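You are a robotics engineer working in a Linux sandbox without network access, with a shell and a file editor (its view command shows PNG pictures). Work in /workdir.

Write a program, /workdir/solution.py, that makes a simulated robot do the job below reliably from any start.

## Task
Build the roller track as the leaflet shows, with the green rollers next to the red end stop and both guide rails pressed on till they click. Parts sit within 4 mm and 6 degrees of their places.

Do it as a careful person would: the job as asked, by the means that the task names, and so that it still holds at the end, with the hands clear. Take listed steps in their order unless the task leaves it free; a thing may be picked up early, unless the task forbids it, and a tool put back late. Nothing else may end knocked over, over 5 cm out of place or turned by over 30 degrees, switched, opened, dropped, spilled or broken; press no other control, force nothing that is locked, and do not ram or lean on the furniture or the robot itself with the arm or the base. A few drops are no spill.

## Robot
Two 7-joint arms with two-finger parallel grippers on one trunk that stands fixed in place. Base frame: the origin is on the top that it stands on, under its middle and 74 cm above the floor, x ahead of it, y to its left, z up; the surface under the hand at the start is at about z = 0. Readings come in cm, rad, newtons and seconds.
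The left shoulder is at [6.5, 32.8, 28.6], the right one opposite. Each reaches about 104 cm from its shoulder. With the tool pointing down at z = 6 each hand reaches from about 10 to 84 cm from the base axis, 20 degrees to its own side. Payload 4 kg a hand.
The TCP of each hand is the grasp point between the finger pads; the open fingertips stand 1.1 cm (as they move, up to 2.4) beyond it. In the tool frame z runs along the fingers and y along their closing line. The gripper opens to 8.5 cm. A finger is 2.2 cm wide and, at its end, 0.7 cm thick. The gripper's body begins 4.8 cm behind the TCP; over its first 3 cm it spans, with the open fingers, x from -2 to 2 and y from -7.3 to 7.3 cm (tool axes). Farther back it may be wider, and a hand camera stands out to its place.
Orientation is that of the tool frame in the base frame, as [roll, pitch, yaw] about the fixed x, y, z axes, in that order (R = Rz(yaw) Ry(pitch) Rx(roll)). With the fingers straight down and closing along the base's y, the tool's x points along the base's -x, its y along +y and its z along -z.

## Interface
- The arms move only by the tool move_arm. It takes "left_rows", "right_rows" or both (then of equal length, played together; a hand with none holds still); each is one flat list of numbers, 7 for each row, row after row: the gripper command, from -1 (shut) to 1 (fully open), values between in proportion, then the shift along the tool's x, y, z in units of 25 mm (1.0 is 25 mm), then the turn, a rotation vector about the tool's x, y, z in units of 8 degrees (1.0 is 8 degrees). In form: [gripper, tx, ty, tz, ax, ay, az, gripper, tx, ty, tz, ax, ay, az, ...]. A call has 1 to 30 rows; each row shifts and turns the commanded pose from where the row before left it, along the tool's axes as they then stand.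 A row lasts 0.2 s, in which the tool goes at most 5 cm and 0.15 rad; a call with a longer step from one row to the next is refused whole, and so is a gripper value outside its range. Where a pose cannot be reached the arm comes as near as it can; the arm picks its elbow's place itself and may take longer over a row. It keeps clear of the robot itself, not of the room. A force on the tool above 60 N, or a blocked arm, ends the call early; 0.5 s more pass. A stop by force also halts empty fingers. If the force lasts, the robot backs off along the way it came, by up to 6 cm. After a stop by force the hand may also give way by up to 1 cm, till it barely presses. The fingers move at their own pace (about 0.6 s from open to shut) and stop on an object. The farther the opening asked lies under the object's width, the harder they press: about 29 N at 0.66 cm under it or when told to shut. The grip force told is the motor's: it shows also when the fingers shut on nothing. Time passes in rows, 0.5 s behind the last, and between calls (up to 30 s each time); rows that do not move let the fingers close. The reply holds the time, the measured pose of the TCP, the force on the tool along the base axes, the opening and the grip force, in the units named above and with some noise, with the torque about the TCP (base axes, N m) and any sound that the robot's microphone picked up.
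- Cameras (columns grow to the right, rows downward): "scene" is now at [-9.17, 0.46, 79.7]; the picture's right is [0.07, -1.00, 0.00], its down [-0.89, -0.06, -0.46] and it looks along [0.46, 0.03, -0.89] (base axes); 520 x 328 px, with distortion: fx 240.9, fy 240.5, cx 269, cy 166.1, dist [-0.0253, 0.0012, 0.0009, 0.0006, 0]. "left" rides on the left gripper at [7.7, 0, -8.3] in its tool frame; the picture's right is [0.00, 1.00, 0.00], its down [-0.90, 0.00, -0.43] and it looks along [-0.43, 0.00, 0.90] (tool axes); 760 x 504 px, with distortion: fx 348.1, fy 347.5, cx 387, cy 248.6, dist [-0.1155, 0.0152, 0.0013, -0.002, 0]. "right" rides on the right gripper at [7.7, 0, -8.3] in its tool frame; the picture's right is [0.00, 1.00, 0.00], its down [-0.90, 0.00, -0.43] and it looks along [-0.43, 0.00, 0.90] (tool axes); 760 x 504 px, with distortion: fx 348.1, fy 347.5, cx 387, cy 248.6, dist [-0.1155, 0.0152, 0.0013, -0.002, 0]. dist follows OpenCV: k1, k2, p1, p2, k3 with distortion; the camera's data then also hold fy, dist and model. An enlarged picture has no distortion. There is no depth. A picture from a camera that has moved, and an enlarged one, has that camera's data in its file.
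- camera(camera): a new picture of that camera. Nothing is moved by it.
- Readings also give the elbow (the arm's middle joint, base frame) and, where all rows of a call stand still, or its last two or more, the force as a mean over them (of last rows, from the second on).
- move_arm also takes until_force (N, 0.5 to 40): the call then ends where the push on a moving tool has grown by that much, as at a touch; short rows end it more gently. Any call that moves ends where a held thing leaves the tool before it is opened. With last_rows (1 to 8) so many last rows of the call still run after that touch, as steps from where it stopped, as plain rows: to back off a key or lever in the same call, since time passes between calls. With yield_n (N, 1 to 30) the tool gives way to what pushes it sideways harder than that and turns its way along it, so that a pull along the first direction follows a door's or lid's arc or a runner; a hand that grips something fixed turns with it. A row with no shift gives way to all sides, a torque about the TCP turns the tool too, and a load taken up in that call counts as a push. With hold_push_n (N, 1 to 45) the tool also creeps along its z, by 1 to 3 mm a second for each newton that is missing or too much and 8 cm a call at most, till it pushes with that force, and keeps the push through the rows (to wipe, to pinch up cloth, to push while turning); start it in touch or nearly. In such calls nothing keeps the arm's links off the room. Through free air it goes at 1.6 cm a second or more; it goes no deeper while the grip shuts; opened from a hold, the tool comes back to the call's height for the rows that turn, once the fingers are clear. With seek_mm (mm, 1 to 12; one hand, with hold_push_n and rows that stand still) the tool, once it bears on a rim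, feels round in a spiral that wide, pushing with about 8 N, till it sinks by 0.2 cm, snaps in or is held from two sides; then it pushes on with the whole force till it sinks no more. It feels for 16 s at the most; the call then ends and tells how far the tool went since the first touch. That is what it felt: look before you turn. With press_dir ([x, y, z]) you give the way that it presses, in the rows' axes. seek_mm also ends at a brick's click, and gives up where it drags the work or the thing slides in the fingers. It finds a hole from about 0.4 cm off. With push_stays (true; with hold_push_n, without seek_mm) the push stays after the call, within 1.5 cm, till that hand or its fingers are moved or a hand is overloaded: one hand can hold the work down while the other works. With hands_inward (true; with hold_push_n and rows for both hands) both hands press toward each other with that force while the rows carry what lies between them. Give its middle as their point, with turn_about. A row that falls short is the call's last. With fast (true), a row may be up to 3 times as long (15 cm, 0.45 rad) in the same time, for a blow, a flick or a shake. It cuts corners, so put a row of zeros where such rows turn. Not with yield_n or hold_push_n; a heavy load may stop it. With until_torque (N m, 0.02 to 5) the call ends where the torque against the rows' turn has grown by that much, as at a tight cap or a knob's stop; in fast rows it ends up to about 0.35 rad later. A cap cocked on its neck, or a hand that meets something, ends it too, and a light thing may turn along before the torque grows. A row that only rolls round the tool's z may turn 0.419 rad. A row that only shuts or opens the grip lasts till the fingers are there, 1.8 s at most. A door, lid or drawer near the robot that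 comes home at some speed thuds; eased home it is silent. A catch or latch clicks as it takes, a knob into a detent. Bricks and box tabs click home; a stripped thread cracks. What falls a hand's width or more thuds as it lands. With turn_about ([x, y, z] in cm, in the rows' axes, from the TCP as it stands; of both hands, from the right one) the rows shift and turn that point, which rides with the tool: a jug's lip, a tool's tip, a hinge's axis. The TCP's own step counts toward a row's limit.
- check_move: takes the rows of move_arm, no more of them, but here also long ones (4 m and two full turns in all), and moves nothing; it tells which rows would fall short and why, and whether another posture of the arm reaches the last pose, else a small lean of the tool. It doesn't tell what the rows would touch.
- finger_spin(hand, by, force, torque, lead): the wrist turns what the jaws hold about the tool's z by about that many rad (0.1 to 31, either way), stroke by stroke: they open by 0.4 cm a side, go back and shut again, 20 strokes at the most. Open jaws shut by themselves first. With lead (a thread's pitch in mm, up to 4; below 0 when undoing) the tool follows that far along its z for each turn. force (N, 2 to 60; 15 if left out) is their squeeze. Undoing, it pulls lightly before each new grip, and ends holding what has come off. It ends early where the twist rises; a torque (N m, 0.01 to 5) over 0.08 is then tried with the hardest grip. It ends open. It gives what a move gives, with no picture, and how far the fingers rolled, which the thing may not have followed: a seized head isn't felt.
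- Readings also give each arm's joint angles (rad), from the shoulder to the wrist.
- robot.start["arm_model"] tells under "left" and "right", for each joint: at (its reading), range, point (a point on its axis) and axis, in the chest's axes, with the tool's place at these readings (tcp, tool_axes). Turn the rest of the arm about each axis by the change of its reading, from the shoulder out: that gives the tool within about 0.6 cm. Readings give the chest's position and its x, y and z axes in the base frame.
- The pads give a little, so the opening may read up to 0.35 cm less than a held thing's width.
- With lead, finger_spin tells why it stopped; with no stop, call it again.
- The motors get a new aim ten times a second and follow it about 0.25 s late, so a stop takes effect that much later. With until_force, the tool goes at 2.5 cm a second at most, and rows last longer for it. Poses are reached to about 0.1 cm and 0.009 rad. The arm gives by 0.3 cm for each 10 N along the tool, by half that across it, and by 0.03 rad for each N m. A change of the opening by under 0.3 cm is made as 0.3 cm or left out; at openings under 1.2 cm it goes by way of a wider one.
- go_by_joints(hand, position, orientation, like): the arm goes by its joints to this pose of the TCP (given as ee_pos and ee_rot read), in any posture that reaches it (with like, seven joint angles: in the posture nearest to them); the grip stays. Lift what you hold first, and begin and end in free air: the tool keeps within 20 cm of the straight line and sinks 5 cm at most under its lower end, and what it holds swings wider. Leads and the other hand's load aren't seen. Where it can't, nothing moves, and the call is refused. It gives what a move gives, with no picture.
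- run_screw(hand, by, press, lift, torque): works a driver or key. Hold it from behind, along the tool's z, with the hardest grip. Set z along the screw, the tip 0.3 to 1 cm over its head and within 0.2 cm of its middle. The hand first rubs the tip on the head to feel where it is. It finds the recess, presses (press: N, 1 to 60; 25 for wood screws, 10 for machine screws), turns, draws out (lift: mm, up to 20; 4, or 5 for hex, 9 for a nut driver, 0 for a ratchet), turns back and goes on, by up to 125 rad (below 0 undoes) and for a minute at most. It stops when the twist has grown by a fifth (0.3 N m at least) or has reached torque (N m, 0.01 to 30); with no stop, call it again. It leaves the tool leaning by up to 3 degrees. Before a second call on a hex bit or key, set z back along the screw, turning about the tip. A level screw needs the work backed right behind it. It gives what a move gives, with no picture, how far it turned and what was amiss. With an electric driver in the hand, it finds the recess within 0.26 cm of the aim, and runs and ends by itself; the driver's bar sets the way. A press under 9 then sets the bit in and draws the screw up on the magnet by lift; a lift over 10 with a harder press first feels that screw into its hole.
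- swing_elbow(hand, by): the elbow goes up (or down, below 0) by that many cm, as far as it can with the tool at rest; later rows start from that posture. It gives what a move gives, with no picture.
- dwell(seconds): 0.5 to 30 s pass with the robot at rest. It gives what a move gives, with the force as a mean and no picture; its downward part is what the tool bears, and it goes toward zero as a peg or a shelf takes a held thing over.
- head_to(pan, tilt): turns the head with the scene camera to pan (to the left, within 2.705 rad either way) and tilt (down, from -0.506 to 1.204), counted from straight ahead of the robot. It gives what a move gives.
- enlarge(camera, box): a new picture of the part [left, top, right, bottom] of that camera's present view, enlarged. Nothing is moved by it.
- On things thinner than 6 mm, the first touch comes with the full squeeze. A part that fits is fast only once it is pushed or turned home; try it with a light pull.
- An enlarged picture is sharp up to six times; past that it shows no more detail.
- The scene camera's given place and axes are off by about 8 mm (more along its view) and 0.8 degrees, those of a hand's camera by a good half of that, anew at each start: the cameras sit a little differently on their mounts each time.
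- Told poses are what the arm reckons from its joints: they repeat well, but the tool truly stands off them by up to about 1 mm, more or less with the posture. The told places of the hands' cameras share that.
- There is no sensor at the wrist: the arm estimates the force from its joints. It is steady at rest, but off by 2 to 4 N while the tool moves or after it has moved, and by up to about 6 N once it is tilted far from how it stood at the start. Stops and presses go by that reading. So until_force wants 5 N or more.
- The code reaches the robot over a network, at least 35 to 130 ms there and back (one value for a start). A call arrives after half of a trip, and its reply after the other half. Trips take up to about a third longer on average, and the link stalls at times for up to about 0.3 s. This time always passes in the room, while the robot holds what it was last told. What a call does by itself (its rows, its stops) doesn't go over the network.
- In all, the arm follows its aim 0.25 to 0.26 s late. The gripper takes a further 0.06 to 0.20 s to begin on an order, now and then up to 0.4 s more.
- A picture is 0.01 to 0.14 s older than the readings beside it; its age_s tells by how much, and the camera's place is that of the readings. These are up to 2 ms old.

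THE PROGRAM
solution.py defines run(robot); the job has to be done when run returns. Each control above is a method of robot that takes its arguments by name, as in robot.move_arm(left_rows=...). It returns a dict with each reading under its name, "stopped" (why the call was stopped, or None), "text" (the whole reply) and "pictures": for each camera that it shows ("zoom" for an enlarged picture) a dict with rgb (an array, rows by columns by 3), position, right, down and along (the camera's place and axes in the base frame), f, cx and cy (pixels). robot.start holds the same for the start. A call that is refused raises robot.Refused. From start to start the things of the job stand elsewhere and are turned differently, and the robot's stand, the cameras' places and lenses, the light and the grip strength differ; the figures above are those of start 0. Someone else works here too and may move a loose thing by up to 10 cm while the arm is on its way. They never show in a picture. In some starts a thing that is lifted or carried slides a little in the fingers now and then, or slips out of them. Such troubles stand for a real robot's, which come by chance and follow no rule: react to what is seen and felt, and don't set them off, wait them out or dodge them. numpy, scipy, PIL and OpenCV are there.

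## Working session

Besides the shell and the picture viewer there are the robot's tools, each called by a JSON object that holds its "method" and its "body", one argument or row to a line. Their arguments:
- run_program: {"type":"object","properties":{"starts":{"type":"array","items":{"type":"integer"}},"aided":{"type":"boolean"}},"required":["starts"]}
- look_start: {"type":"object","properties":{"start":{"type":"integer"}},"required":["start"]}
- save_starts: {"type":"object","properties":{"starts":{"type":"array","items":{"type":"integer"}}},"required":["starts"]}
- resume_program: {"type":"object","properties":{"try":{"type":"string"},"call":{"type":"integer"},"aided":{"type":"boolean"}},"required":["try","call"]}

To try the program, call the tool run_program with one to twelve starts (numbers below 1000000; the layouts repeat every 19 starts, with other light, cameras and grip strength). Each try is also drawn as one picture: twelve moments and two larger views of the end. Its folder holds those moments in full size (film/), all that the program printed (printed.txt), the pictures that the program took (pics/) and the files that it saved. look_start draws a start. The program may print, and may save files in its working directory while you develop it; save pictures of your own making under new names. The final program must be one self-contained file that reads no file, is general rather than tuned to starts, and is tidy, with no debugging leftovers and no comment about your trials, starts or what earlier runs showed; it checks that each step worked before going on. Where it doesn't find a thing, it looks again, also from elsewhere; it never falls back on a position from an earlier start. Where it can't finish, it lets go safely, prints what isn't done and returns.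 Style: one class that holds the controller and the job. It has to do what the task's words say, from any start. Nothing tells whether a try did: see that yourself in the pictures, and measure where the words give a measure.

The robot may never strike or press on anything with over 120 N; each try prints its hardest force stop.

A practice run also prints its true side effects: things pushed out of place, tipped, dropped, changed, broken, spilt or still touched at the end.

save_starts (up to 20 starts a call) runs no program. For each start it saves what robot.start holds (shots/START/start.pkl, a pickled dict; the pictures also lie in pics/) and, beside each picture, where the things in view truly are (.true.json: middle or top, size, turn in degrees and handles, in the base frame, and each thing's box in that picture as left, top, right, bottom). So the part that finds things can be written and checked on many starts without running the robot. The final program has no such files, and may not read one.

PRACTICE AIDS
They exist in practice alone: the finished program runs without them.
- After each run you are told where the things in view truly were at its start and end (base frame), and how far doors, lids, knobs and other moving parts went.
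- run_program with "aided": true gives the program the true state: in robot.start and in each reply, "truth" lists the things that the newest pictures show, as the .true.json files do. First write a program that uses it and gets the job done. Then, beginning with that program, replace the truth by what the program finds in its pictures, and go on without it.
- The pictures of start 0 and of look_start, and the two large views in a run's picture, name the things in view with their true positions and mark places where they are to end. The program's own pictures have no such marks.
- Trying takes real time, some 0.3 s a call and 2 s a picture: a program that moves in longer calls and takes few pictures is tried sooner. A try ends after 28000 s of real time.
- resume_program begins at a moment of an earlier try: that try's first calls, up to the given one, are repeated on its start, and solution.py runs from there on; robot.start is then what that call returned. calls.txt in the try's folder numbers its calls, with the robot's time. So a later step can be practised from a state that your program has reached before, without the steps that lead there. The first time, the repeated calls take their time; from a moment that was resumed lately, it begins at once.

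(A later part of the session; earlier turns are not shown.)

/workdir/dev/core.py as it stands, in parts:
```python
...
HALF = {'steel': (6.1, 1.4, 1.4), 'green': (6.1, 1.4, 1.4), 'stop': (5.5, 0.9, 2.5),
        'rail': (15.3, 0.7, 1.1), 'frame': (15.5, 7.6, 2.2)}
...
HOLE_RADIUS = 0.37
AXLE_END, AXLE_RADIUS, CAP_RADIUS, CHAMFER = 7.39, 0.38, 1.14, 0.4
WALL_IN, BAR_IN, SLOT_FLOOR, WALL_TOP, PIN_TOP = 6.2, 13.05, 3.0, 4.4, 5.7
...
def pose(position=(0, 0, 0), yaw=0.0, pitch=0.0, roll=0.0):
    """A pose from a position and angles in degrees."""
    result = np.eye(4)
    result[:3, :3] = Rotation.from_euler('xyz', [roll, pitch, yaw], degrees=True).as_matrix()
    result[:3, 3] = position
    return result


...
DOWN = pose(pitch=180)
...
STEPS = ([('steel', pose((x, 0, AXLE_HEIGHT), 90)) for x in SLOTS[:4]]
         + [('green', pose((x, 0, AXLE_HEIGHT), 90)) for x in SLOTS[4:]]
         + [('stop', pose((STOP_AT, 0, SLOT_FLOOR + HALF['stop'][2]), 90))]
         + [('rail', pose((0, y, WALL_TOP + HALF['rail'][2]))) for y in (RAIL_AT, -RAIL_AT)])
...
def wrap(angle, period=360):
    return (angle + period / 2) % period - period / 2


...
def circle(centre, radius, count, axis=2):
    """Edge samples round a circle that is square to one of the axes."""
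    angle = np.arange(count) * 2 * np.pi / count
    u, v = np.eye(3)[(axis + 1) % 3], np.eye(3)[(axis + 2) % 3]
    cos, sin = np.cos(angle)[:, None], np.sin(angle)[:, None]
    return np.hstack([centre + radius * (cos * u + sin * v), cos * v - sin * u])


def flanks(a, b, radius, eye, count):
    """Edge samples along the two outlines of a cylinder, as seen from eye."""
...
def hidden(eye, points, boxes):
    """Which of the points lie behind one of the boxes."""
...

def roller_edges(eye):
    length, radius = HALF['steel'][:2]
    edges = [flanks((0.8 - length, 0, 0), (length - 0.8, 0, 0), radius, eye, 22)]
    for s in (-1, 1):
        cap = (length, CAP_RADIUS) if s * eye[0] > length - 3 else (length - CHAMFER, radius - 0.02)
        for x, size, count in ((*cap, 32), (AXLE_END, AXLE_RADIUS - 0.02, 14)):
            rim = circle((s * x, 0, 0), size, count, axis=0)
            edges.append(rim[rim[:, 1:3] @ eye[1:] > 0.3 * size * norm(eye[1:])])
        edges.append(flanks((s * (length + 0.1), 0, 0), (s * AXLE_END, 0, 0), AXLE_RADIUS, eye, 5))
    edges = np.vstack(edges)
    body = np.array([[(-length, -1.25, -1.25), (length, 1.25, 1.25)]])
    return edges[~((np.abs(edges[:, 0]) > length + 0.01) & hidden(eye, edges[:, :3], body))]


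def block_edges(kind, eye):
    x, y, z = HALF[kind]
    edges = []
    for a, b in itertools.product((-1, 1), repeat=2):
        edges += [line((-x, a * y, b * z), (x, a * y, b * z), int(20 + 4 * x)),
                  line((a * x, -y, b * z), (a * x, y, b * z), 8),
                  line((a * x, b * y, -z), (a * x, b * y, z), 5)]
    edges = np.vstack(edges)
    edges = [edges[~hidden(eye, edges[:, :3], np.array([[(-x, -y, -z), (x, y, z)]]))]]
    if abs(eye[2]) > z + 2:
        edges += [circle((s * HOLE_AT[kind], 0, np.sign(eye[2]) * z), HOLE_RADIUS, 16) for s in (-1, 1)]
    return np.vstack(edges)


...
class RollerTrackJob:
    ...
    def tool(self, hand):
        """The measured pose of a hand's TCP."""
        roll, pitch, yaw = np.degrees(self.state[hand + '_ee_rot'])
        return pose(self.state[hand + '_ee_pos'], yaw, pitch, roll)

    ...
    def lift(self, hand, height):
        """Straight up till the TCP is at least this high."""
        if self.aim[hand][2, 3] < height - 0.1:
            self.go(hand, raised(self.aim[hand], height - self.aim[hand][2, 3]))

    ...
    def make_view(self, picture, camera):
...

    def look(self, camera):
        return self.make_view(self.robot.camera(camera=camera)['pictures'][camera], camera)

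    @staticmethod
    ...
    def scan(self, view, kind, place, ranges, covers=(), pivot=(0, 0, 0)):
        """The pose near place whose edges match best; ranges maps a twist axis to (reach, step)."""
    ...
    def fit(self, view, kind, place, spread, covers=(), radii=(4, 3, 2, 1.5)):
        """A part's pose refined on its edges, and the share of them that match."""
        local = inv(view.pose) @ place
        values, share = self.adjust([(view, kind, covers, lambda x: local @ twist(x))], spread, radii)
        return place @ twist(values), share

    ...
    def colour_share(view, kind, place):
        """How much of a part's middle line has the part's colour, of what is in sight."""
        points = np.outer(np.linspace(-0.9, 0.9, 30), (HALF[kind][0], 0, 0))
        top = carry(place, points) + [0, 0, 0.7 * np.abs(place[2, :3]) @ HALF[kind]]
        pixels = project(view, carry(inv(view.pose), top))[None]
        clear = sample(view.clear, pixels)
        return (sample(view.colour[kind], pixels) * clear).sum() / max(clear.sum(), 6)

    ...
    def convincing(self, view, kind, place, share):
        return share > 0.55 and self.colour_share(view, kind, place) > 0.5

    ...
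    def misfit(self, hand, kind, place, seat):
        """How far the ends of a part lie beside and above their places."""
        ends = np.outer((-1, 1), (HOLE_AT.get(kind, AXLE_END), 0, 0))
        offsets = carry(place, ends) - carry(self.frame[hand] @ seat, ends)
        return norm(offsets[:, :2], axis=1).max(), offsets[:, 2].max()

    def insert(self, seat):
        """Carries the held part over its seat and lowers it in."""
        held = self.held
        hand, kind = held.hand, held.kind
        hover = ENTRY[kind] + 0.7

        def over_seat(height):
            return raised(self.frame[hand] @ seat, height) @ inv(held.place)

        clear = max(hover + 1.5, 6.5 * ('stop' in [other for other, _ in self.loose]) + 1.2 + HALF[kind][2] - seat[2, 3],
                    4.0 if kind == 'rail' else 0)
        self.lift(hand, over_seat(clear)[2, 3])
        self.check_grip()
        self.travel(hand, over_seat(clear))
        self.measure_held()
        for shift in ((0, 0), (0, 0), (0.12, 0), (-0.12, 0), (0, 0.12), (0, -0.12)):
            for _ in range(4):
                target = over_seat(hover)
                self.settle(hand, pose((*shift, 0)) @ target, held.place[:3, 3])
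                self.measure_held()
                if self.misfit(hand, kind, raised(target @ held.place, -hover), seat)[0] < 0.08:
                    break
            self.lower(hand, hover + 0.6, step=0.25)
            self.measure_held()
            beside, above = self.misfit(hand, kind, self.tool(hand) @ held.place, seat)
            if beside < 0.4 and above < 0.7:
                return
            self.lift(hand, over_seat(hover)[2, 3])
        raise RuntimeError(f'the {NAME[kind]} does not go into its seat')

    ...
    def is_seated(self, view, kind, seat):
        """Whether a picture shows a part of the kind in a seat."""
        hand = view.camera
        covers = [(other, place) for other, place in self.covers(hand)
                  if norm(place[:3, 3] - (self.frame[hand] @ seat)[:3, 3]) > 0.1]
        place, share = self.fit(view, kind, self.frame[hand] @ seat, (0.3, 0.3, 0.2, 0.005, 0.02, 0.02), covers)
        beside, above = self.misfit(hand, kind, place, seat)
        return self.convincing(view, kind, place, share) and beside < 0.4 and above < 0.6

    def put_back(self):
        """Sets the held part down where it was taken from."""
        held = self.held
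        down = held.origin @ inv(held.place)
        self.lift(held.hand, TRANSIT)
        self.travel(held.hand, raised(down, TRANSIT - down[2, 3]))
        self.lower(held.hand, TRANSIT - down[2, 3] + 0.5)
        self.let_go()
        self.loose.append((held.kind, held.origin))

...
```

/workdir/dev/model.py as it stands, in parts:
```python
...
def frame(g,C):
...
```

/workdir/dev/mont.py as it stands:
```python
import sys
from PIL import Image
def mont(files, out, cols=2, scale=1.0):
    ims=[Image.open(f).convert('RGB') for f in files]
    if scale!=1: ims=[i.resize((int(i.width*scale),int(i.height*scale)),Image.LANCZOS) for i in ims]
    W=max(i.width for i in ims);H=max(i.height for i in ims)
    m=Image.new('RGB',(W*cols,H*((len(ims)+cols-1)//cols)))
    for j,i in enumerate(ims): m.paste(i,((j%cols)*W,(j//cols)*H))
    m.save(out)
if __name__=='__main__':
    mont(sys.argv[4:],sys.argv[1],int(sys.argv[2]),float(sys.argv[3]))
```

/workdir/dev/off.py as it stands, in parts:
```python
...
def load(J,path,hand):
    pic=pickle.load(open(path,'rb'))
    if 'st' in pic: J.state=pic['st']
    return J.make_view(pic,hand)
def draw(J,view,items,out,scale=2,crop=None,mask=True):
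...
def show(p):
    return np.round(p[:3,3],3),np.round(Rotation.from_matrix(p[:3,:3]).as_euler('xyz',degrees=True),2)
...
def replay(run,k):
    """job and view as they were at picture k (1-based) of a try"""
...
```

View /workdir/pics/m1.png

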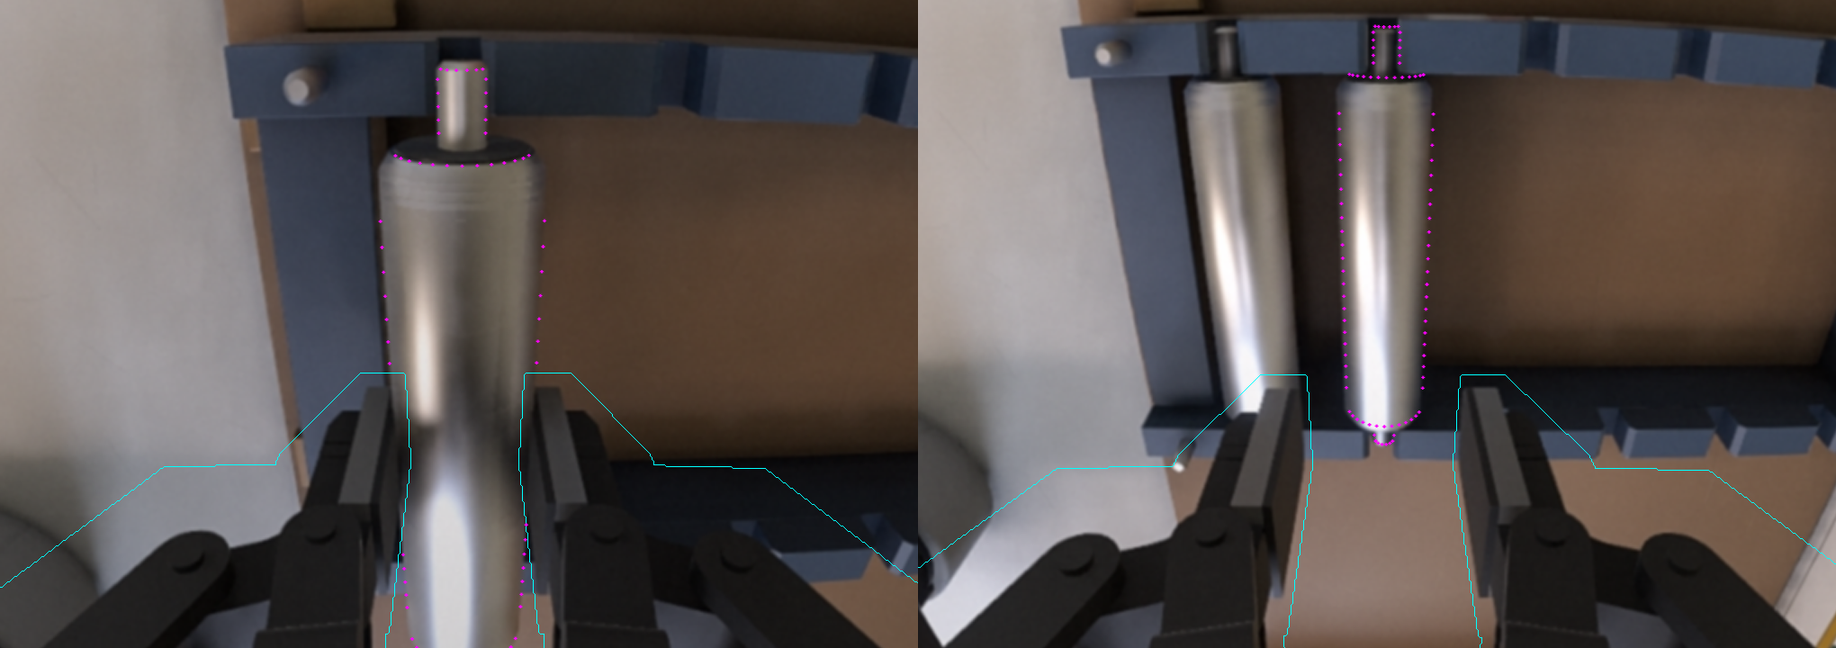

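```bash
cd /workdir/dev; cat > t6.py <<'E'
from off import *
import sys
outs=[]
for k in (16,18,19,22):
    J,v=replay('010',k)
    true=v.tool@inv(pose((0.11,0.04,1.5),-0.3,-0.6,0.2)@DOWN)
    if k==16: true=pose((44.44,-29.59,2.6),-89.9)
    print(k, show(inv(true)@v.pose))
    items=[('steel',true)]
    draw(J,v,items,f'/tmp/a{k}.png',5,crop=(330,95,450,205))
    outs.append(f'/tmp/a{k}.png')
from mont import mont
mont(outs,'/workdir/pics/m1.png',4,0.8)
E
OMP_NUM_THREADS=1 python3 t6.py
```

```text
16 (array([-8.272, -0.068, 10.355]), array([154.22,   0.2 ,  89.88]))
18 (array([-8.343,  0.023, 10.268]), array([1.5372e+02, 5.0000e-02, 8.9770e+01]))
19 (array([-8.343,  0.023, 10.268]), array([1.5372e+02, 5.0000e-02, 8.9770e+01]))
22 (array([-8.343,  0.023, 10.268]), array([1.5372e+02, 5.0000e-02, 8.9770e+01]))
```

View /workdir/pics/m1.png

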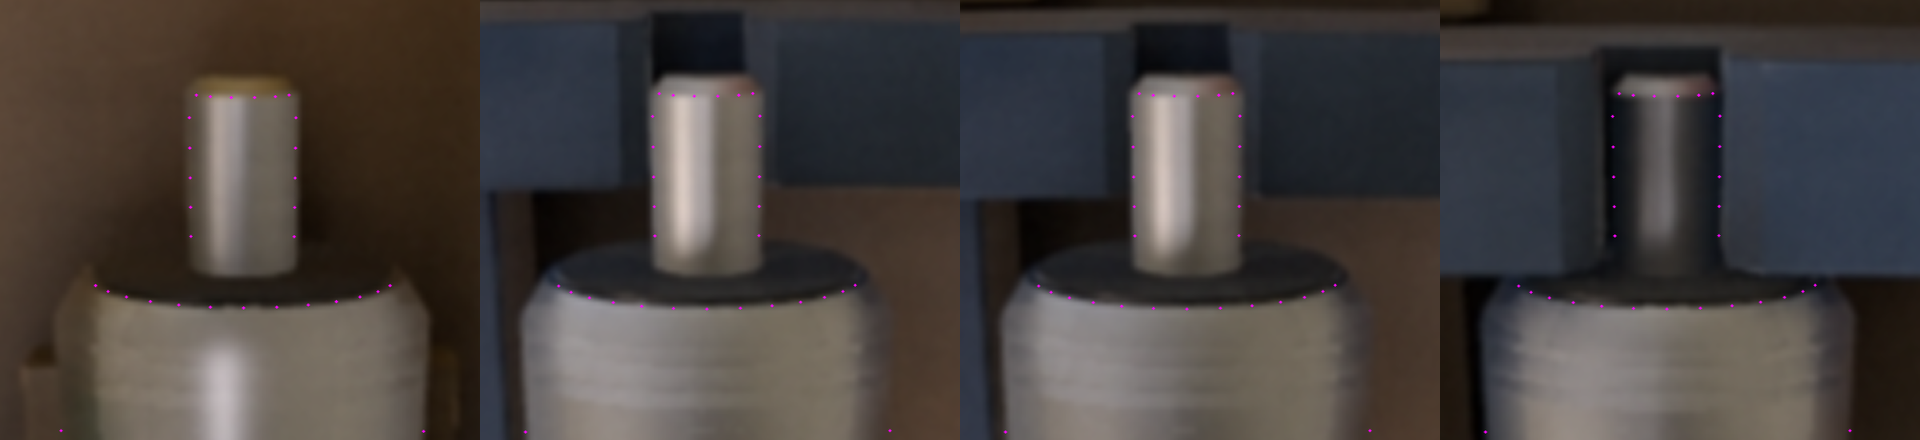

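```bash
cd /workdir/dev; python3 - <<'E'
s=open('core.py').read()
old=s[s.index("def roller_edges(eye):"):s.index("def block_edges")]
new='''def roller_edges(eye):
    length, radius = HALF['steel'][:2]
    edges = [flanks((0.8 - length, 0, 0), (length - 0.8, 0, 0), radius, eye, 22)]
    for s in (-1, 1):
        cap = (length, CAP_RADIUS) if s * eye[0] > length - 3 else (length - CHAMFER, radius - 0.02)
        tip_side = -1 if s * eye[0] > AXLE_END else 1
        for x, size, count, side in ((*cap, 32, 1), (AXLE_END, TIP_RADIUS, 14, tip_side)):
            rim = circle((s * x, 0, 0), size, count, axis=0)
            edges.append(rim[side * rim[:, 1:3] @ eye[1:] > 0.3 * size * norm(eye[1:])])
        edges.append(flanks((s * (length + 0.1), 0, 0), (s * (AXLE_END - 0.1), 0, 0), AXLE_RADIUS, eye, 5))
    edges = np.vstack(edges)
    body = np.array([[(-length, -1.25, -1.25), (length, 1.25, 1.25)]])
    return edges[~((np.abs(edges[:, 0]) > length + 0.01) & hidden(eye, edges[:, :3], body))]


'''
s=s.replace(old,new)
s=s.replace("AXLE_END, AXLE_RADIUS, CAP_RADIUS, CHAMFER = 7.39, 0.38, 1.14, 0.4","AXLE_END, AXLE_RADIUS, TIP_RADIUS, CAP_RADIUS, CHAMFER = 7.5, 0.39, 0.3, 1.14, 0.4")
open('core.py','w').write(s)
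E
cat > t7.py <<'E'
from off import *
import core,pickle,glob
L=pickle.load(open('/workdir/runs/010_start0/log.pkl','rb'))
for k in range(1,len(L)+1):
    if L[k-1]['held'] is None: continue
    J,v=replay('010',k); h=J.held
    place=J.scan(v,h.kind,v.tool@h.place,{0:(2.0,0.1),2:(1.0,0.2),4:(0.21,0.0175)},pivot=inv(h.place)[:3,3])
    p,sh=J.fit(v,h.kind,place,(2,0.1,2,0.005,0.5,0.01))
    p2,sh2=J.fit(v,h.kind,v.tool@inv(pose((0,0.04,1.5))@DOWN),(2,0.1,2,0.005,0.5,0.01))
    print(k,h.hand,*show(inv(p)@v.tool@DOWN),round(sh,2),'|',*show(inv(p2)@v.tool@DOWN),round(sh2,2))
E
OMP_NUM_THREADS=1 python3 t7.py
```

```text
17 right [0.095 0.044 1.547] [ 0.21 -0.26 -0.28] 0.97 | [0.094 0.051 1.547] [ 0.   -0.26 -0.27] 0.97
18 right [0.095 0.042 1.546] [ 0.21 -0.26 -0.31] 0.94 | [0.095 0.048 1.543] [ 0.   -0.28 -0.3 ] 0.94
19 right [0.095 0.042 1.546] [ 0.21 -0.26 -0.3 ] 0.92 | [0.095 0.048 1.544] [ 0.   -0.27 -0.29] 0.92
20 right [0.094 0.042 1.548] [ 0.21 -0.25 -0.29] 0.94 | [0.094 0.048 1.547] [ 0.   -0.25 -0.28] 0.94
21 right [0.095 0.043 1.545] [ 0.21 -0.28 -0.29] 0.92 | [0.096 0.049 1.544] [ 0.   -0.28 -0.28] 0.92
22 right [0.089 0.045 1.544] [ 0.21 -0.46 -0.22] 1.0 | [0.089 0.051 1.544] [ 0.   -0.46 -0.21] 1.0
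26 right [0.063 0.046 1.574] [ 0.09 -0.08 -0.17] 0.92 | [0.063 0.049 1.574] [ 0.   -0.08 -0.17] 0.92
27 right [0.067 0.045 1.559] [ 0.09 -0.2  -0.15] 0.86 | [0.067 0.048 1.558] [ 0.   -0.2  -0.14] 0.86
28 right [0.068 0.046 1.556] [ 0.09 -0.2  -0.15] 0.83 | [0.068 0.049 1.555] [ 0.   -0.21 -0.14] 0.83
31 right [0.063 0.05  1.571] [-0.09 -0.04 -0.19] 0.86 | [0.062 0.048 1.573] [ 0.   -0.03 -0.18] 0.86
32 right [0.066 0.048 1.559] [-0.09 -0.12 -0.17] 0.89 | [0.066 0.045 1.558] [ 0.   -0.12 -0.16] 0.89
33 right [0.067 0.048 1.555] [-0.09 -0.14 -0.16] 0.89 | [0.067 0.045 1.555] [ 0.   -0.15 -0.16] 0.89
36 right [0.042 0.049 1.507] [-0.09  0.08  0.1 ] 0.89 | [0.041 0.047 1.507] [0.   0.09 0.1 ] 0.89
37 right [0.044 0.051 1.496] [-0.09  0.01  0.12] 0.92 | [0.044 0.048 1.496] [0.   0.01 0.11] 0.92
38 right [-0.002  0.052  1.491] [-0.09 -1.39  0.09] 0.92 | [-1.00e-03  5.00e-02  1.49e+00] [-0.   -1.41  0.08] 0.89
42 left [-0.078  0.033  1.448] [-0.09 -0.2  -0.1 ] 1.0 | [-0.077  0.031  1.447] [ 0.  -0.2 -0.1] 1.0
43 left [-0.065  0.032  1.414] [-0.09 -0.47 -0.08] 1.0 | [-0.066  0.03   1.415] [ 0.   -0.47 -0.07] 1.0
44 left [-0.079  0.033  1.446] [-0.09 -0.29 -0.08] 1.0 | [-0.079  0.031  1.446] [ 0.   -0.29 -0.08] 1.0
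45 left [-0.081  0.034  1.448] [-0.09 -0.26 -0.09] 0.97 | [-0.046  0.03   1.361] [ 0.   -0.97 -0.05] 0.97
46 left [-0.101  0.033  1.411] [-0.09 -1.63 -0.08] 0.97 | [-0.01   0.031  1.365] [ 0.   -1.59 -0.1 ] 0.97
47 left [-0.105  0.032  1.422] [-0.09 -1.54 -0.1 ] 1.0 | [-0.023  0.031  1.39 ] [ 0.   -1.41 -0.11] 0.88
48 left [-0.108  0.033  1.42 ] [-0.09 -1.65 -0.11] 1.0 | [-0.033  0.031  1.406] [ 0.   -1.38 -0.12] 0.81
49 left [-0.081  0.032  1.361] [-0.09 -2.13 -0.12] 0.97 | [-0.033  0.03   1.404] [ 0.   -1.39 -0.13] 0.88
50 left [-0.081  0.031  1.358] [-0.09 -2.16 -0.09] 0.94 | [-0.035  0.031  1.411] [ 0.   -1.36 -0.11] 0.84
51 left [-0.111  0.031  1.429] [-0.09 -1.6  -0.12] 1.0 | [-0.031  0.031  1.401] [ 0.   -1.44 -0.13] 0.94
52 left [-0.113  0.033  1.429] [-0.09 -1.62 -0.11] 0.97 | [-0.042  0.03   1.421] [ 0.   -1.31 -0.1 ] 0.88
53 left [-0.119  0.032  1.447] [-0.09 -1.49 -0.12] 1.0 | [-0.014  0.031  1.361] [ 0.   -1.78 -0.11] 0.97
54 left [-0.118  0.033  1.439] [-0.09 -1.55 -0.12] 0.97 | [-0.021  0.032  1.383] [ 0.   -1.6  -0.12] 0.97
57 left [-0.075  0.027  1.549] [ 0.09 -0.11 -0.1 ] 0.97 | [-0.066  0.03   1.527] [ 0.   -0.28 -0.11] 0.97
58 left [-0.063  0.028  1.521] [ 0.09 -0.32 -0.1 ] 1.0 | [-0.063  0.031  1.521] [ 0.   -0.33 -0.1 ] 1.0
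59 left [-0.078  0.029  1.552] [ 0.09 -0.17 -0.1 ] 1.0 | [-0.077  0.031  1.548] [ 0.   -0.19 -0.09] 1.0
60 left [-0.072  0.027  1.536] [ 0.09 -0.29 -0.09] 1.0 | [-0.072  0.029  1.536] [ 0.   -0.29 -0.09] 1.0
61 left [-0.077  0.028  1.547] [ 0.09 -0.21 -0.09] 0.97 | [-0.077  0.031  1.547] [ 0.   -0.2  -0.09] 0.97
62 left [-0.078  0.027  1.552] [ 0.09 -0.17 -0.09] 1.0 | [-0.078  0.03   1.553] [ 0.   -0.17 -0.09] 1.0
63 left [-0.072  0.027  1.535] [ 0.09 -0.3  -0.09] 1.0 | [-0.067  0.03   1.522] [ 0.   -0.41 -0.08] 0.97
64 left [-0.096  0.028  1.534] [ 0.09 -1.03 -0.11] 0.97 | [-0.096  0.031  1.535] [ 0.   -1.01 -0.11] 0.97
65 left [-0.102  0.027  1.547] [ 0.09 -0.93 -0.11] 1.0 | [-0.079  0.03   1.489] [ 0.   -1.38 -0.1 ] 0.97
66 left [-0.084  0.028  1.463] [ 0.1  -2.04 -0.07] 0.97 | [-0.081  0.03   1.457] [ 0.   -2.09 -0.06] 0.97
67 left [-0.117  0.027  1.545] [ 0.09 -1.4  -0.1 ] 1.0 | [-0.091  0.03   1.479] [ 0.   -1.92 -0.09] 0.97
68 left [-0.114  0.029  1.531] [ 0.09 -1.59 -0.1 ] 0.97 | [-0.093  0.032  1.48 ] [ 0.   -1.98 -0.09] 0.97
69 left [-0.119  0.028  1.543] [ 0.09 -1.49 -0.1 ] 1.0 | [-0.073  0.03   1.431] [ 0.   -2.37 -0.07] 1.0
70 left [-0.124  0.028  1.547] [ 0.09 -1.53 -0.1 ] 1.0 | [-0.003  0.03   1.425] [ 0.   -2.07 -0.08] 0.94
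73 left [-0.135  0.027  1.423] [ 0.09 -0.04 -0.17] 1.0 | [0.058 0.031 1.357] [-0.    0.42 -0.18] 0.72
74 left [-0.127  0.027  1.402] [ 0.09 -0.21 -0.17] 1.0 | [-0.042  0.029  1.371] [ 0.   -0.05 -0.16] 0.84
75 left [-0.136  0.028  1.421] [ 0.09 -0.06 -0.17] 0.97 | [0.018 0.03  1.403] [-0.    0.65 -0.16] 0.81
76 left [-0.134  0.028  1.414] [ 0.09 -0.13 -0.18] 1.0 | [-0.014  0.03   1.4  ] [-0.    0.43 -0.16] 0.75
77 left [-0.18   0.027  1.409] [ 0.09 -1.64 -0.15] 1.0 | [0.011 0.031 1.371] [ 0.   -0.95 -0.14] 0.75
78 left [-0.175  0.028  1.399] [ 0.1  -1.72 -0.16] 0.94 | [-0.02   0.033  1.365] [ 0.   -1.18 -0.18] 0.75
79 left [-0.177  0.029  1.405] [ 0.09 -1.67 -0.19] 1.0 | [-0.01   0.033  1.36 ] [ 0.   -1.19 -0.18] 0.78
80 left [-0.125  0.029  1.286] [ 0.1  -2.59 -0.16] 0.91 | [0.011 0.029 1.383] [ 0.   -0.82 -0.11] 0.78
81 left [-0.127  0.031  1.286] [ 0.1  -2.61 -0.16] 0.91 | [-0.023  0.03   1.379] [ 0.   -1.08 -0.08] 0.72
82 left [-0.179  0.028  1.405] [ 0.1  -1.71 -0.17] 1.0 | [0.027 0.032 1.351] [ 0.   -1.07 -0.16] 0.81
83 left [-0.18   0.028  1.407] [ 0.09 -1.7  -0.17] 1.0 | [0.089 0.033 1.285] [ 0.   -1.4  -0.12] 0.72
84 left [-0.18   0.028  1.405] [ 0.09 -1.72 -0.16] 1.0 | [0.023 0.032 1.355] [ 0.   -1.06 -0.15] 0.66
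85 left [-0.183  0.027  1.408] [ 0.09 -1.74 -0.16] 0.97 | [0.065 0.033 1.319] [ 0.   -1.24 -0.16] 0.72
86 left [-0.222  0.029  1.377] [ 0.1  -3.5  -0.17] 0.91 | [0.057 0.032 1.304] [ 0.   -2.72 -0.15] 0.75
87 left [-0.214  0.029  1.363] [ 0.1  -3.61 -0.17] 0.88 | [-0.082  0.03   1.368] [ 0.   -2.85 -0.15] 0.78
88 left [-0.221  0.03   1.374] [ 0.1  -3.53 -0.17] 0.91 | [0.039 0.032 1.315] [ 0.   -2.73 -0.14] 0.75
```

```bash
cd /workdir/dev; cat > t8.py <<'E'
from off import *
for k in (23,39,55,56,71,72):
    J,v=replay('010',k)
    if v.camera=='scene': continue
    for step in (0,1,2):
        kind,seat=STEPS[step]
        hand=v.camera
        covers = [(other, place) for other, place in J.covers(hand) if norm(place[:3, 3] - (J.frame[hand] @ seat)[:3, 3]) > 0.1]
        p,sh=J.fit(v,kind,J.frame[hand]@seat,(0.3, 0.3, 0.2, 0.005, 0.02, 0.02), covers)
        p2=J.scan(v,kind,J.frame[hand]@seat,{0:(0.2,0.1),1:(0.3,0.1)},covers)
        p2,sh2=J.fit(v,kind,p2,(0.3, 0.3, 0.2, 0.005, 0.02, 0.02), covers)
        print(k,step,*show(p),round(sh,2),round(J.colour_share(v,kind,p),2),'|',*show(p2),round(sh2,2),np.round(J.misfit(hand,kind,p2,seat),2))
E
OMP_NUM_THREADS=1 python3 t8.py; grep -n "PIC\|Setback\|STEP" ../runs/010_start0/printed.txt | sed -n 60,110p | cut -c1-120
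```

```text
23 0 [21.367 15.056  4.732] [5.000e-02 3.900e-01 9.021e+01] 0.74 1.0 | [21.358 14.831  4.535] [5.000e-02 4.300e-01 9.022e+01] 0.82 [0.28 0.02]
23 1 [25.964 15.096  4.638] [ 5.000e-02 -2.900e-01  9.014e+01] 0.15 0.04 | [25.955 15.173  4.667] [ 5.000e-02 -8.800e-01  9.012e+01] 0.12 [0.15 0.2 ]
23 2 [30.221 15.133  4.755] [ 5.000e-02 -3.500e-01  8.953e+01] 0.14 0.05 | [30.524 15.118  4.726] [5.000e-02 1.800e-01 9.031e+01] 0.16 [0.32 0.18]
39 0 [21.361 14.805  4.619] [7.000e-02 0.000e+00 9.001e+01] 0.94 1.0 | [21.357 14.802  4.62 ] [7.000e-02 5.000e-02 9.027e+01] 0.81 [0.23 0.04]
39 1 [25.828 15.022  4.732] [7.000e-02 3.000e-01 9.038e+01] 0.71 1.0 | [25.826 14.756  4.504] [7.000e-02 4.000e-01 9.032e+01] 0.87 [ 0.21 -0.02]
39 2 [30.329 15.068  4.65 ] [ 7.000e-02 -3.800e-01  9.045e+01] 0.09 0.07 | [30.391 15.068  4.655] [ 7.000e-02 -4.100e-01  9.056e+01] 0.15 [0.18 0.13]
55 0 [21.585 14.786  4.545] [-1.000e-01  5.000e-02  9.033e+01] 0.0 0.0 | [21.585 14.786  4.545] [-1.000e-01  5.000e-02  9.033e+01] 0.0 [0. 0.]
55 1 [25.945 14.811  4.552] [-1.000e-01  5.000e-02  9.033e+01] 0.0 0.0 | [25.945 14.811  4.552] [-1.000e-01  5.000e-02  9.033e+01] 0.0 [0. 0.]
55 2 [30.305 14.837  4.56 ] [-1.000e-01  5.000e-02  9.033e+01] 0.0 0.0 | [30.305 14.837  4.56 ] [-1.000e-01  5.000e-02  9.033e+01] 0.0 [0. 0.]
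56 0 [21.585 14.786  4.545] [-1.000e-01  5.000e-02  9.033e+01] 0.0 0.0 | [21.585 14.786  4.545] [-1.000e-01  5.000e-02  9.033e+01] 0.0 [0. 0.]
56 1 [25.945 14.811  4.552] [-1.000e-01  5.000e-02  9.033e+01] 0.0 0.0 | [25.945 14.811  4.552] [-1.000e-01  5.000e-02  9.033e+01] 0.0 [0. 0.]
56 2 [30.305 14.837  4.56 ] [-1.000e-01  5.000e-02  9.033e+01] 0.0 0.0 | [30.305 14.837  4.56 ] [-1.000e-01  5.000e-02  9.033e+01] 0.0 [0. 0.]
71 0 [21.608 14.764  4.544] [-1.000e-01  7.000e-02  9.032e+01] 0.0 0.0 | [21.608 14.764  4.544] [-1.000e-01  7.000e-02  9.032e+01] 0.0 [0. 0.]
71 1 [25.968 14.788  4.552] [-1.000e-01  7.000e-02  9.032e+01] 0.0 0.0 | [25.968 14.788  4.552] [-1.000e-01  7.000e-02  9.032e+01] 0.0 [0. 0.]
71 2 [30.328 14.812  4.559] [-1.000e-01  7.000e-02  9.032e+01] 0.0 0.0 | [30.328 14.812  4.559] [-1.000e-01  7.000e-02  9.032e+01] 0.0 [0. 0.]
72 0 [21.608 14.764  4.544] [-1.000e-01  7.000e-02  9.032e+01] 0.0 0.0 | [21.608 14.764  4.544] [-1.000e-01  7.000e-02  9.032e+01] 0.0 [0. 0.]
72 1 [25.968 14.788  4.552] [-1.000e-01  7.000e-02  9.032e+01] 0.0 0.0 | [25.968 14.788  4.552] [-1.000e-01  7.000e-02  9.032e+01] 0.0 [0. 0.]
72 2 [30.328 14.812  4.559] [-1.000e-01  7.000e-02  9.032e+01] 0.0 0.0 | [30.328 14.812  4.559] [-1.000e-01  7.000e-02  9.032e+01] 0.0 [0. 0.]
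253:  [190] PIC 52 left (25.93 14.73 8.80 | -0.0 -1.4 90.2)
257:  [193] PIC 53 left (25.89 14.44 9.20 | -0.0 -1.5 90.2)
262:  [195] PIC 54 left (25.90 14.43 8.81 | -0.0 -1.4 90.2)
266:Setback: the steel roller does not go into its seat
270:STEP 1 steel t 297.5
274:  [206] PIC 55 left (44.48 34.86 11.51 | 0.2 0.0 90.1)
277:  [211] PIC 56 left (44.52 34.82 4.12 | 0.2 0.0 90.1)
281:  [216] PIC 57 left (25.88 14.76 11.80 | 0.2 0.0 90.1)
284:  [220] PIC 58 left (25.92 14.67 9.26 | 0.2 0.1 90.1)
289:  [222] PIC 59 left (25.90 14.63 8.96 | 0.1 -0.0 90.1)
293:  [225] PIC 60 left (25.86 14.67 9.37 | 0.1 -0.1 90.1)
298:  [227] PIC 61 left (25.91 14.62 8.94 | 0.1 -0.1 90.1)
302:  [230] PIC 62 left (25.98 14.63 9.32 | 0.2 -0.1 90.1)
306:  [232] PIC 63 left (25.96 14.72 9.24 | 0.2 -1.4 90.1)
311:  [234] PIC 64 left (26.05 14.69 8.93 | 0.2 -0.8 90.4)
315:  [238] PIC 65 left (25.80 14.70 9.19 | 0.2 -1.8 90.3)
320:  [240] PIC 66 left (25.85 14.60 8.94 | 0.2 -1.6 90.3)
324:  [243] PIC 67 left (25.90 14.69 9.24 | 0.2 -1.8 90.4)
329:  [245] PIC 68 left (25.90 14.74 8.95 | 0.2 -1.7 90.3)
333:  [250] PIC 69 left (25.92 14.46 9.37 | 0.2 -1.8 90.3)
338:  [252] PIC 70 left (25.95 14.44 8.92 | 0.2 -1.6 90.3)
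342:Setback: the steel roller does not go into its seat
346:STEP 1 steel t 355.5
350:  [263] PIC 71 left (44.50 34.83 11.54 | 0.2 0.1 90.1)
353:  [266] PIC 72 left (44.52 34.75 4.02 | 0.2 0.1 90.1)
357:  [271] PIC 73 left (25.95 14.72 11.69 | 0.2 0.1 90.1)
360:  [273] PIC 74 left (25.93 14.63 9.29 | 0.2 0.1 90.1)
365:  [275] PIC 75 left (25.99 14.57 8.80 | 0.2 0.1 90.1)
369:  [280] PIC 76 left (25.94 14.69 9.06 | 0.1 -1.9 90.2)
374:  [282] PIC 77 left (25.94 14.69 8.91 | 0.1 -1.5 90.1)
378:  [285] PIC 78 left (26.00 14.54 9.28 | 0.1 -1.5 90.1)
383:  [287] PIC 79 left (26.02 14.57 8.80 | 0.2 -1.4 90.1)
387:  [290] PIC 80 left (25.73 14.55 9.25 | 0.1 -1.5 90.1)
392:  [292] PIC 81 left (25.79 14.55 8.77 | 0.1 -1.5 90.1)
396:  [296] PIC 82 left (25.87 14.70 9.16 | 0.1 -1.5 90.1)
400:  [300] PIC 83 left (25.90 14.82 8.95 | -0.1 -3.4 90.2)
404:  [302] PIC 84 left (25.89 14.67 9.24 | -0.2 -1.7 90.2)
408:  [304] PIC 85 left (25.88 14.74 8.98 | -0.1 -3.5 90.1)
413:  [306] PIC 86 left (25.84 14.75 8.90 | -0.0 -3.6 90.1)
417:  [309] PIC 87 left (25.91 14.30 9.20 | -0.0 -3.6 90.1)
422:  [311] PIC 88 left (25.94 14.34 8.78 | -0.1 -3.2 90.1)
426:Setback: the steel roller does not go into its seat
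```

```bash
cd /workdir; ls shots/0 shots/0/pics; python3 -c "
import json,glob
for f in sorted(glob.glob('shots/0/pics/*scene*.true.json')):
    d=json.load(open(f)); 
    print(type(d))
    for t in (d if isinstance(d,list) else d.get('things',d)): print(t)
"
```

```text
shots/0:
pics
start.pkl

shots/0/pics:
000_left.json
000_left.png
000_left.true.json
000_right.json
000_right.png
000_right.true.json
000_scene.json
000_scene.png
000_scene.true.json
<class 'dict'>
{'name': 'steel roller', 'centre': [32.5, 35.0, 2.6], 'size': [2.7, 14.8, 2.7], 'yaw': 0.0, 'tilt': 0, 'foot_top_z': [1.2, 3.9], 'box': [167, 154, 206, 164]}
{'name': 'steel roller', 'centre': [44.5, 35.0, 2.6], 'size': [2.7, 14.8, 2.7], 'yaw': 0.0, 'tilt': 0, 'foot_top_z': [1.2, 3.9], 'box': [175, 127, 213, 137]}
{'name': 'steel roller', 'centre': [32.5, -29.5, 2.6], 'size': [2.7, 14.8, 2.7], 'yaw': 0.0, 'tilt': 0, 'foot_top_z': [1.2, 3.9], 'box': [343, 165, 385, 175]}
{'name': 'steel roller', 'centre': [44.5, -29.5, 2.6], 'size': [2.7, 14.8, 2.7], 'yaw': 0.0, 'tilt': 0, 'foot_top_z': [1.2, 3.9], 'box': [340, 138, 380, 146]}
{'name': 'green brake roller', 'centre': [38.5, 35.0, 2.6], 'size': [2.7, 14.8, 2.7], 'yaw': 0.0, 'tilt': 0, 'foot_top_z': [1.2, 3.9], 'box': [171, 140, 209, 150]}
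{'name': 'green brake roller', 'centre': [38.5, -29.5, 2.6], 'size': [2.7, 14.8, 2.7], 'yaw': 0.0, 'tilt': 0, 'foot_top_z': [1.2, 3.9], 'box': [341, 151, 382, 160]}
{'name': 'end stop', 'centre': [26.5, 35.0, 3.7], 'size': [1.8, 11.0, 5.0], 'yaw': 0.0, 'tilt': 0, 'foot_top_z': [1.2, 6.2], 'box': [163, 165, 199, 177]}
{'name': 'guide rail', 'centre': [33.5, -14.5, 2.3], 'size': [30.6, 1.4, 2.2], 'yaw': 0.0, 'tilt': 0, 'foot_top_z': [1.2, 3.4], 'box': [318, 129, 325, 207]}
{'name': 'guide rail', 'centre': [33.5, -18.9, 2.3], 'size': [30.6, 1.4, 2.2], 'yaw': 0.0, 'tilt': 0, 'foot_top_z': [1.2, 3.4], 'box': [329, 130, 338, 208]}
{'name': 'track frame', 'centre': [32.5, 15.0, 4.1], 'size': [31.0, 15.2, 5.7], 'yaw': 0.0, 'tilt': 0, 'foot_top_z': [1.2, 6.9], 'box': [210, 122, 265, 205]}
{'name': 'leaflet', 'centre': [59.9, 8.0, 13.3], 'size': [42.0, 19.3, 26.5], 'yaw': -90.0, 'tilt': 0, 'foot_top_z': [0.0, 26.5], 'box': [204, 43, 328, 131]}
{'name': 'brown work board', 'centre': [32.5, 5.0, 0.9], 'size': [86.0, 34.0, 1.8], 'yaw': -90.0, 'tilt': 0, 'foot_top_z': [0.0, 1.8], 'box': [146, 122, 393, 221]}
```

```bash
cd /workdir/dev; python3 - <<'E'
s=open('core.py').read()
old=s[s.index("        place, share = self.fit(view, kind, self.frame[hand] @ seat, (0.3"):s.index("    def put_back")]
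new='''        place = self.scan(view, kind, self.frame[hand] @ seat, {0: (0.2, 0.1), 1: (0.3, 0.1)}, covers)
        place, share = self.fit(view, kind, place, (0.3, 0.3, 0.2, 0.005, 0.02, 0.02), covers)
        beside, above = self.misfit(hand, kind, place, seat)
        return self.convincing(view, kind, place, share + 0.1) and beside < 0.5 and above < 0.6

'''
s=s.replace(old,new)
old=s[s.index("        clear = max(hover + 1.5"):s.index("        self.lift(hand, over_seat(clear)")]
new='''        tallest = max([PIN_TOP] + [seat[2, 3] + HALF[other][2] for other, seat in self.fitted.values()])
        clear = max(tallest + 0.8 + HALF[kind][2] - seat[2, 3], hover + 1)
'''
s=s.replace(old,new)
open('core.py','w').write(s)
s=open('wrap.py').read()
s=s.replace('''    def look(self, camera):
        v=super().look(camera); self.n+=1; self.pics+=1
''','''    known=[]
    def truth(self,reply):
        for t in reply.get('truth') or []:
            if t['name'] in ('leaflet','brown work board'): continue
            key=(t['name'],tuple(t.get('centre',t.get('top',()))),t.get('yaw'),t.get('tilt'),tuple(t.get('size',())))
            if not any(k[0]==key[0] and norm(np.subtract(k[1],key[1]))<0.25 and abs(wrap(k[2]-key[2],180))<2 and abs(k[3]-key[3])<2 for k in self.known):
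                self.known.append(key); print('      TRUTH',*key)
    def look(self, camera):
        reply=self.robot.camera(camera=camera); self.truth(reply)
        v=self.make_view(reply['pictures'][camera],camera); self.n+=1; self.pics+=1
''')
open('wrap.py','w').write(s)
E
cat > /workdir/dev/mk.sh <<'E'
cd /workdir; cat dev/core.py dev/wrap.py > solution.py; python3 -m py_compile solution.py && echo built
E
sh mk.sh
```

```text
built
```

{"method": "run_program", "body": {
  "starts": [0],
  "aided": true
}}

```text
start 0: the program ran to its end; ended at 21 s after 12 calls; force stops 0; side effects: none; picture: runs/011_start0/film.png
truly, at the start (base frame, cm): steel roller middle [32.5, 35.0, 2.6], turned 0.0 degrees; steel roller middle [44.5, 35.0, 2.6], turned 0.0 degrees; steel roller middle [32.5, -29.5, 2.6], turned 0.0 degrees; steel roller middle [44.5, -29.5, 2.6], turned 0.0 degrees; green brake roller middle [38.5, 35.0, 2.6], turned 0.0 degrees; green brake roller middle [38.5, -29.5, 2.6], turned 0.0 degrees; end stop middle [26.5, 35.0, 3.7], turned 0.0 degrees; guide rail middle [33.5, -14.5, 2.3], turned 0.0 degrees; guide rail middle [33.5, -18.9, 2.3], turned 0.0 degrees; track frame middle [32.5, 15.0, 4.1], turned 0.0 degrees; leaflet middle [59.9, 8.0, 13.3], turned -90.0 degrees; brown work board middle [32.5, 5.0, 0.9], turned -90.0 degrees
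truly, at the end (base frame, cm): steel roller middle [32.5, 35.0, 2.6], turned 0.0 degrees; steel roller middle [44.5, 35.0, 2.6], turned 0.0 degrees; steel roller middle [32.5, -29.5, 2.6], turned 0.0 degrees; steel roller middle [44.5, -29.5, 2.6], turned 0.0 degrees; green brake roller middle [38.5, 35.0, 2.6], turned 0.0 degrees; green brake roller middle [38.5, -29.5, 2.6], turned 0.0 degrees; end stop middle [26.5, 35.0, 3.7], turned 0.0 degrees; guide rail middle [33.5, -14.5, 2.3], turned 0.0 degrees; guide rail middle [33.5, -18.9, 2.3], turned 0.0 degrees; track frame middle [32.5, 15.0, 4.1], turned 0.0 degrees; brown work board middle [32.5, 5.0, 0.9], turned -90.0 degrees; leaflet middle [59.9, 8.0, 13.3], turned -90.0 degrees; orange t-shirt middle [60.2, -33.3, 4.0], its own corners (two of the hem, then the upper outer ends) [[55.8, -34.0, 0.6], [60.3, -34.0, 0.5], [65.8, -40.9, 0.5], [58.6, -22.3, 0.5]], the middle of its top edge [64.8, -31.6, 0.6], 19% lying open; white clothes tub middle [60.3, -32.5, 3.8], turned -89.0 degrees
solution.py", line 615, in calibrate
    views.append(self.look(hand))
                 ~~~~~~~~~^^^^^^
  File "solution.py", line 968, in look
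    reply=self.robot.camera(camera=camera); self.truth(reply)
                                            ~~~~~~~~~~^^^^^^^
  File "solution.py", line 965, in truth
    if not any(k[0]==key[0] and norm(np.subtract(k[1],key[1]))<0.25 and abs(wrap(k[2]-key[2],180))<2 and abs(k[3]-key[3])<2 for k in self.known):
           ~~~^^^^^^^^^^^^^^^^^^^^^^^^^^^^^^^^^^^^^^^^^^^^^^^^^^^^^^^^^^^^^^^^^^^^^^^^^^^^^^^^^^^^^^^^^^^^^^^^^^^^^^^^^^^^^^^^^^^^^^^^^^^^^^^^^^
  File "solution.py", line 965, in <genexpr>
    if not any(k[0]==key[0] and norm(np.subtract(k[1],key[1]))<0.25 and abs(wrap(k[2]-key[2],180))<2 and abs(k[3]-key[3])<2 for k in self.known):
                                                                                 ~~~~^~~~~~~
TypeError: unsupported operand type(s) for -: 'NoneType' and 'NoneType'
Traceback (most recent call last):
  File "solution.py", line 995, in run
    try: j.run()
         ~~~~~^^
  File "solution.py", line 929, in run
    self.attempt(self.calibrate, hand, rough, tries=3)
    ~~~~~~~~~~~~^^^^^^^^^^^^^^^^^^^^^^^^^^^^^^^^^^^^^^
  File "solution.py", line 903, in attempt
    return action(*arguments)
  File "solution.py", line 983, in calibrate
    super().calibrate(hand,rough); print('CAL',hand,_show(inv(self.told_mount[hand])@self.mount[hand]),_show(self.frame[hand]))
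    ~~~~~~~~~~~~~~~~~^^^^^^^^^^^^
  File "solution.py", line 615, in calibrate
    views.append(self.look(hand))
                 ~~~~~~~~~^^^^^^
  File "solution.py", line 968, in look
    reply=self.robot.camera(camera=camera); self.truth(reply)
                                            ~~~~~~~~~~^^^^^^^
  File "solution.py", line 965, in truth
    if not any(k[0]==key[0] and norm(np.subtract(k[1],key[1]))<0.25 and abs(wrap(k[2]-key[2],180))<2 and abs(k[3]-key[3])<2 for k in self.known):
           ~~~^^^^^^^^^^^^^^^^^^^^^^^^^^^^^^^^^^^^^^^^^^^^^^^^^^^^^^^^^^^^^^^^^^^^^^^^^^^^^^^^^^^^^^^^^^^^^^^^^^^^^^^^^^^^^^^^^^^^^^^^^^^^^^^^^^
  File "solution.py", line 965, in <genexpr>
    if not any(k[0]==key[0] and norm(np.subtract(k[1],key[1]))<0.25 and abs(wrap(k[2]-key[2],180))<2 and abs(k[3]-key[3])<2 for k in self.known):
                                                                                 ~~~~^~~~~~~
TypeError: unsupported operand type(s) for -: 'NoneType' and 'NoneType'

calls 11 pics 1 t 20.5 cpu 2 maxelb 33.69
```

```bash
cd /workdir/dev; python3 - <<'E'
s=open('wrap.py').read()
s=s.replace("if t['name'] in ('leaflet','brown work board'): continue","if not any(w in t['name'] for w in ('roller','stop','rail','frame')): continue")
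s=s.replace("t.get('yaw'),t.get('tilt'),","t.get('yaw') or 0,t.get('tilt') or 0,")
open('wrap.py','w').write(s)
E
sh mk.sh
```

```text
built
```

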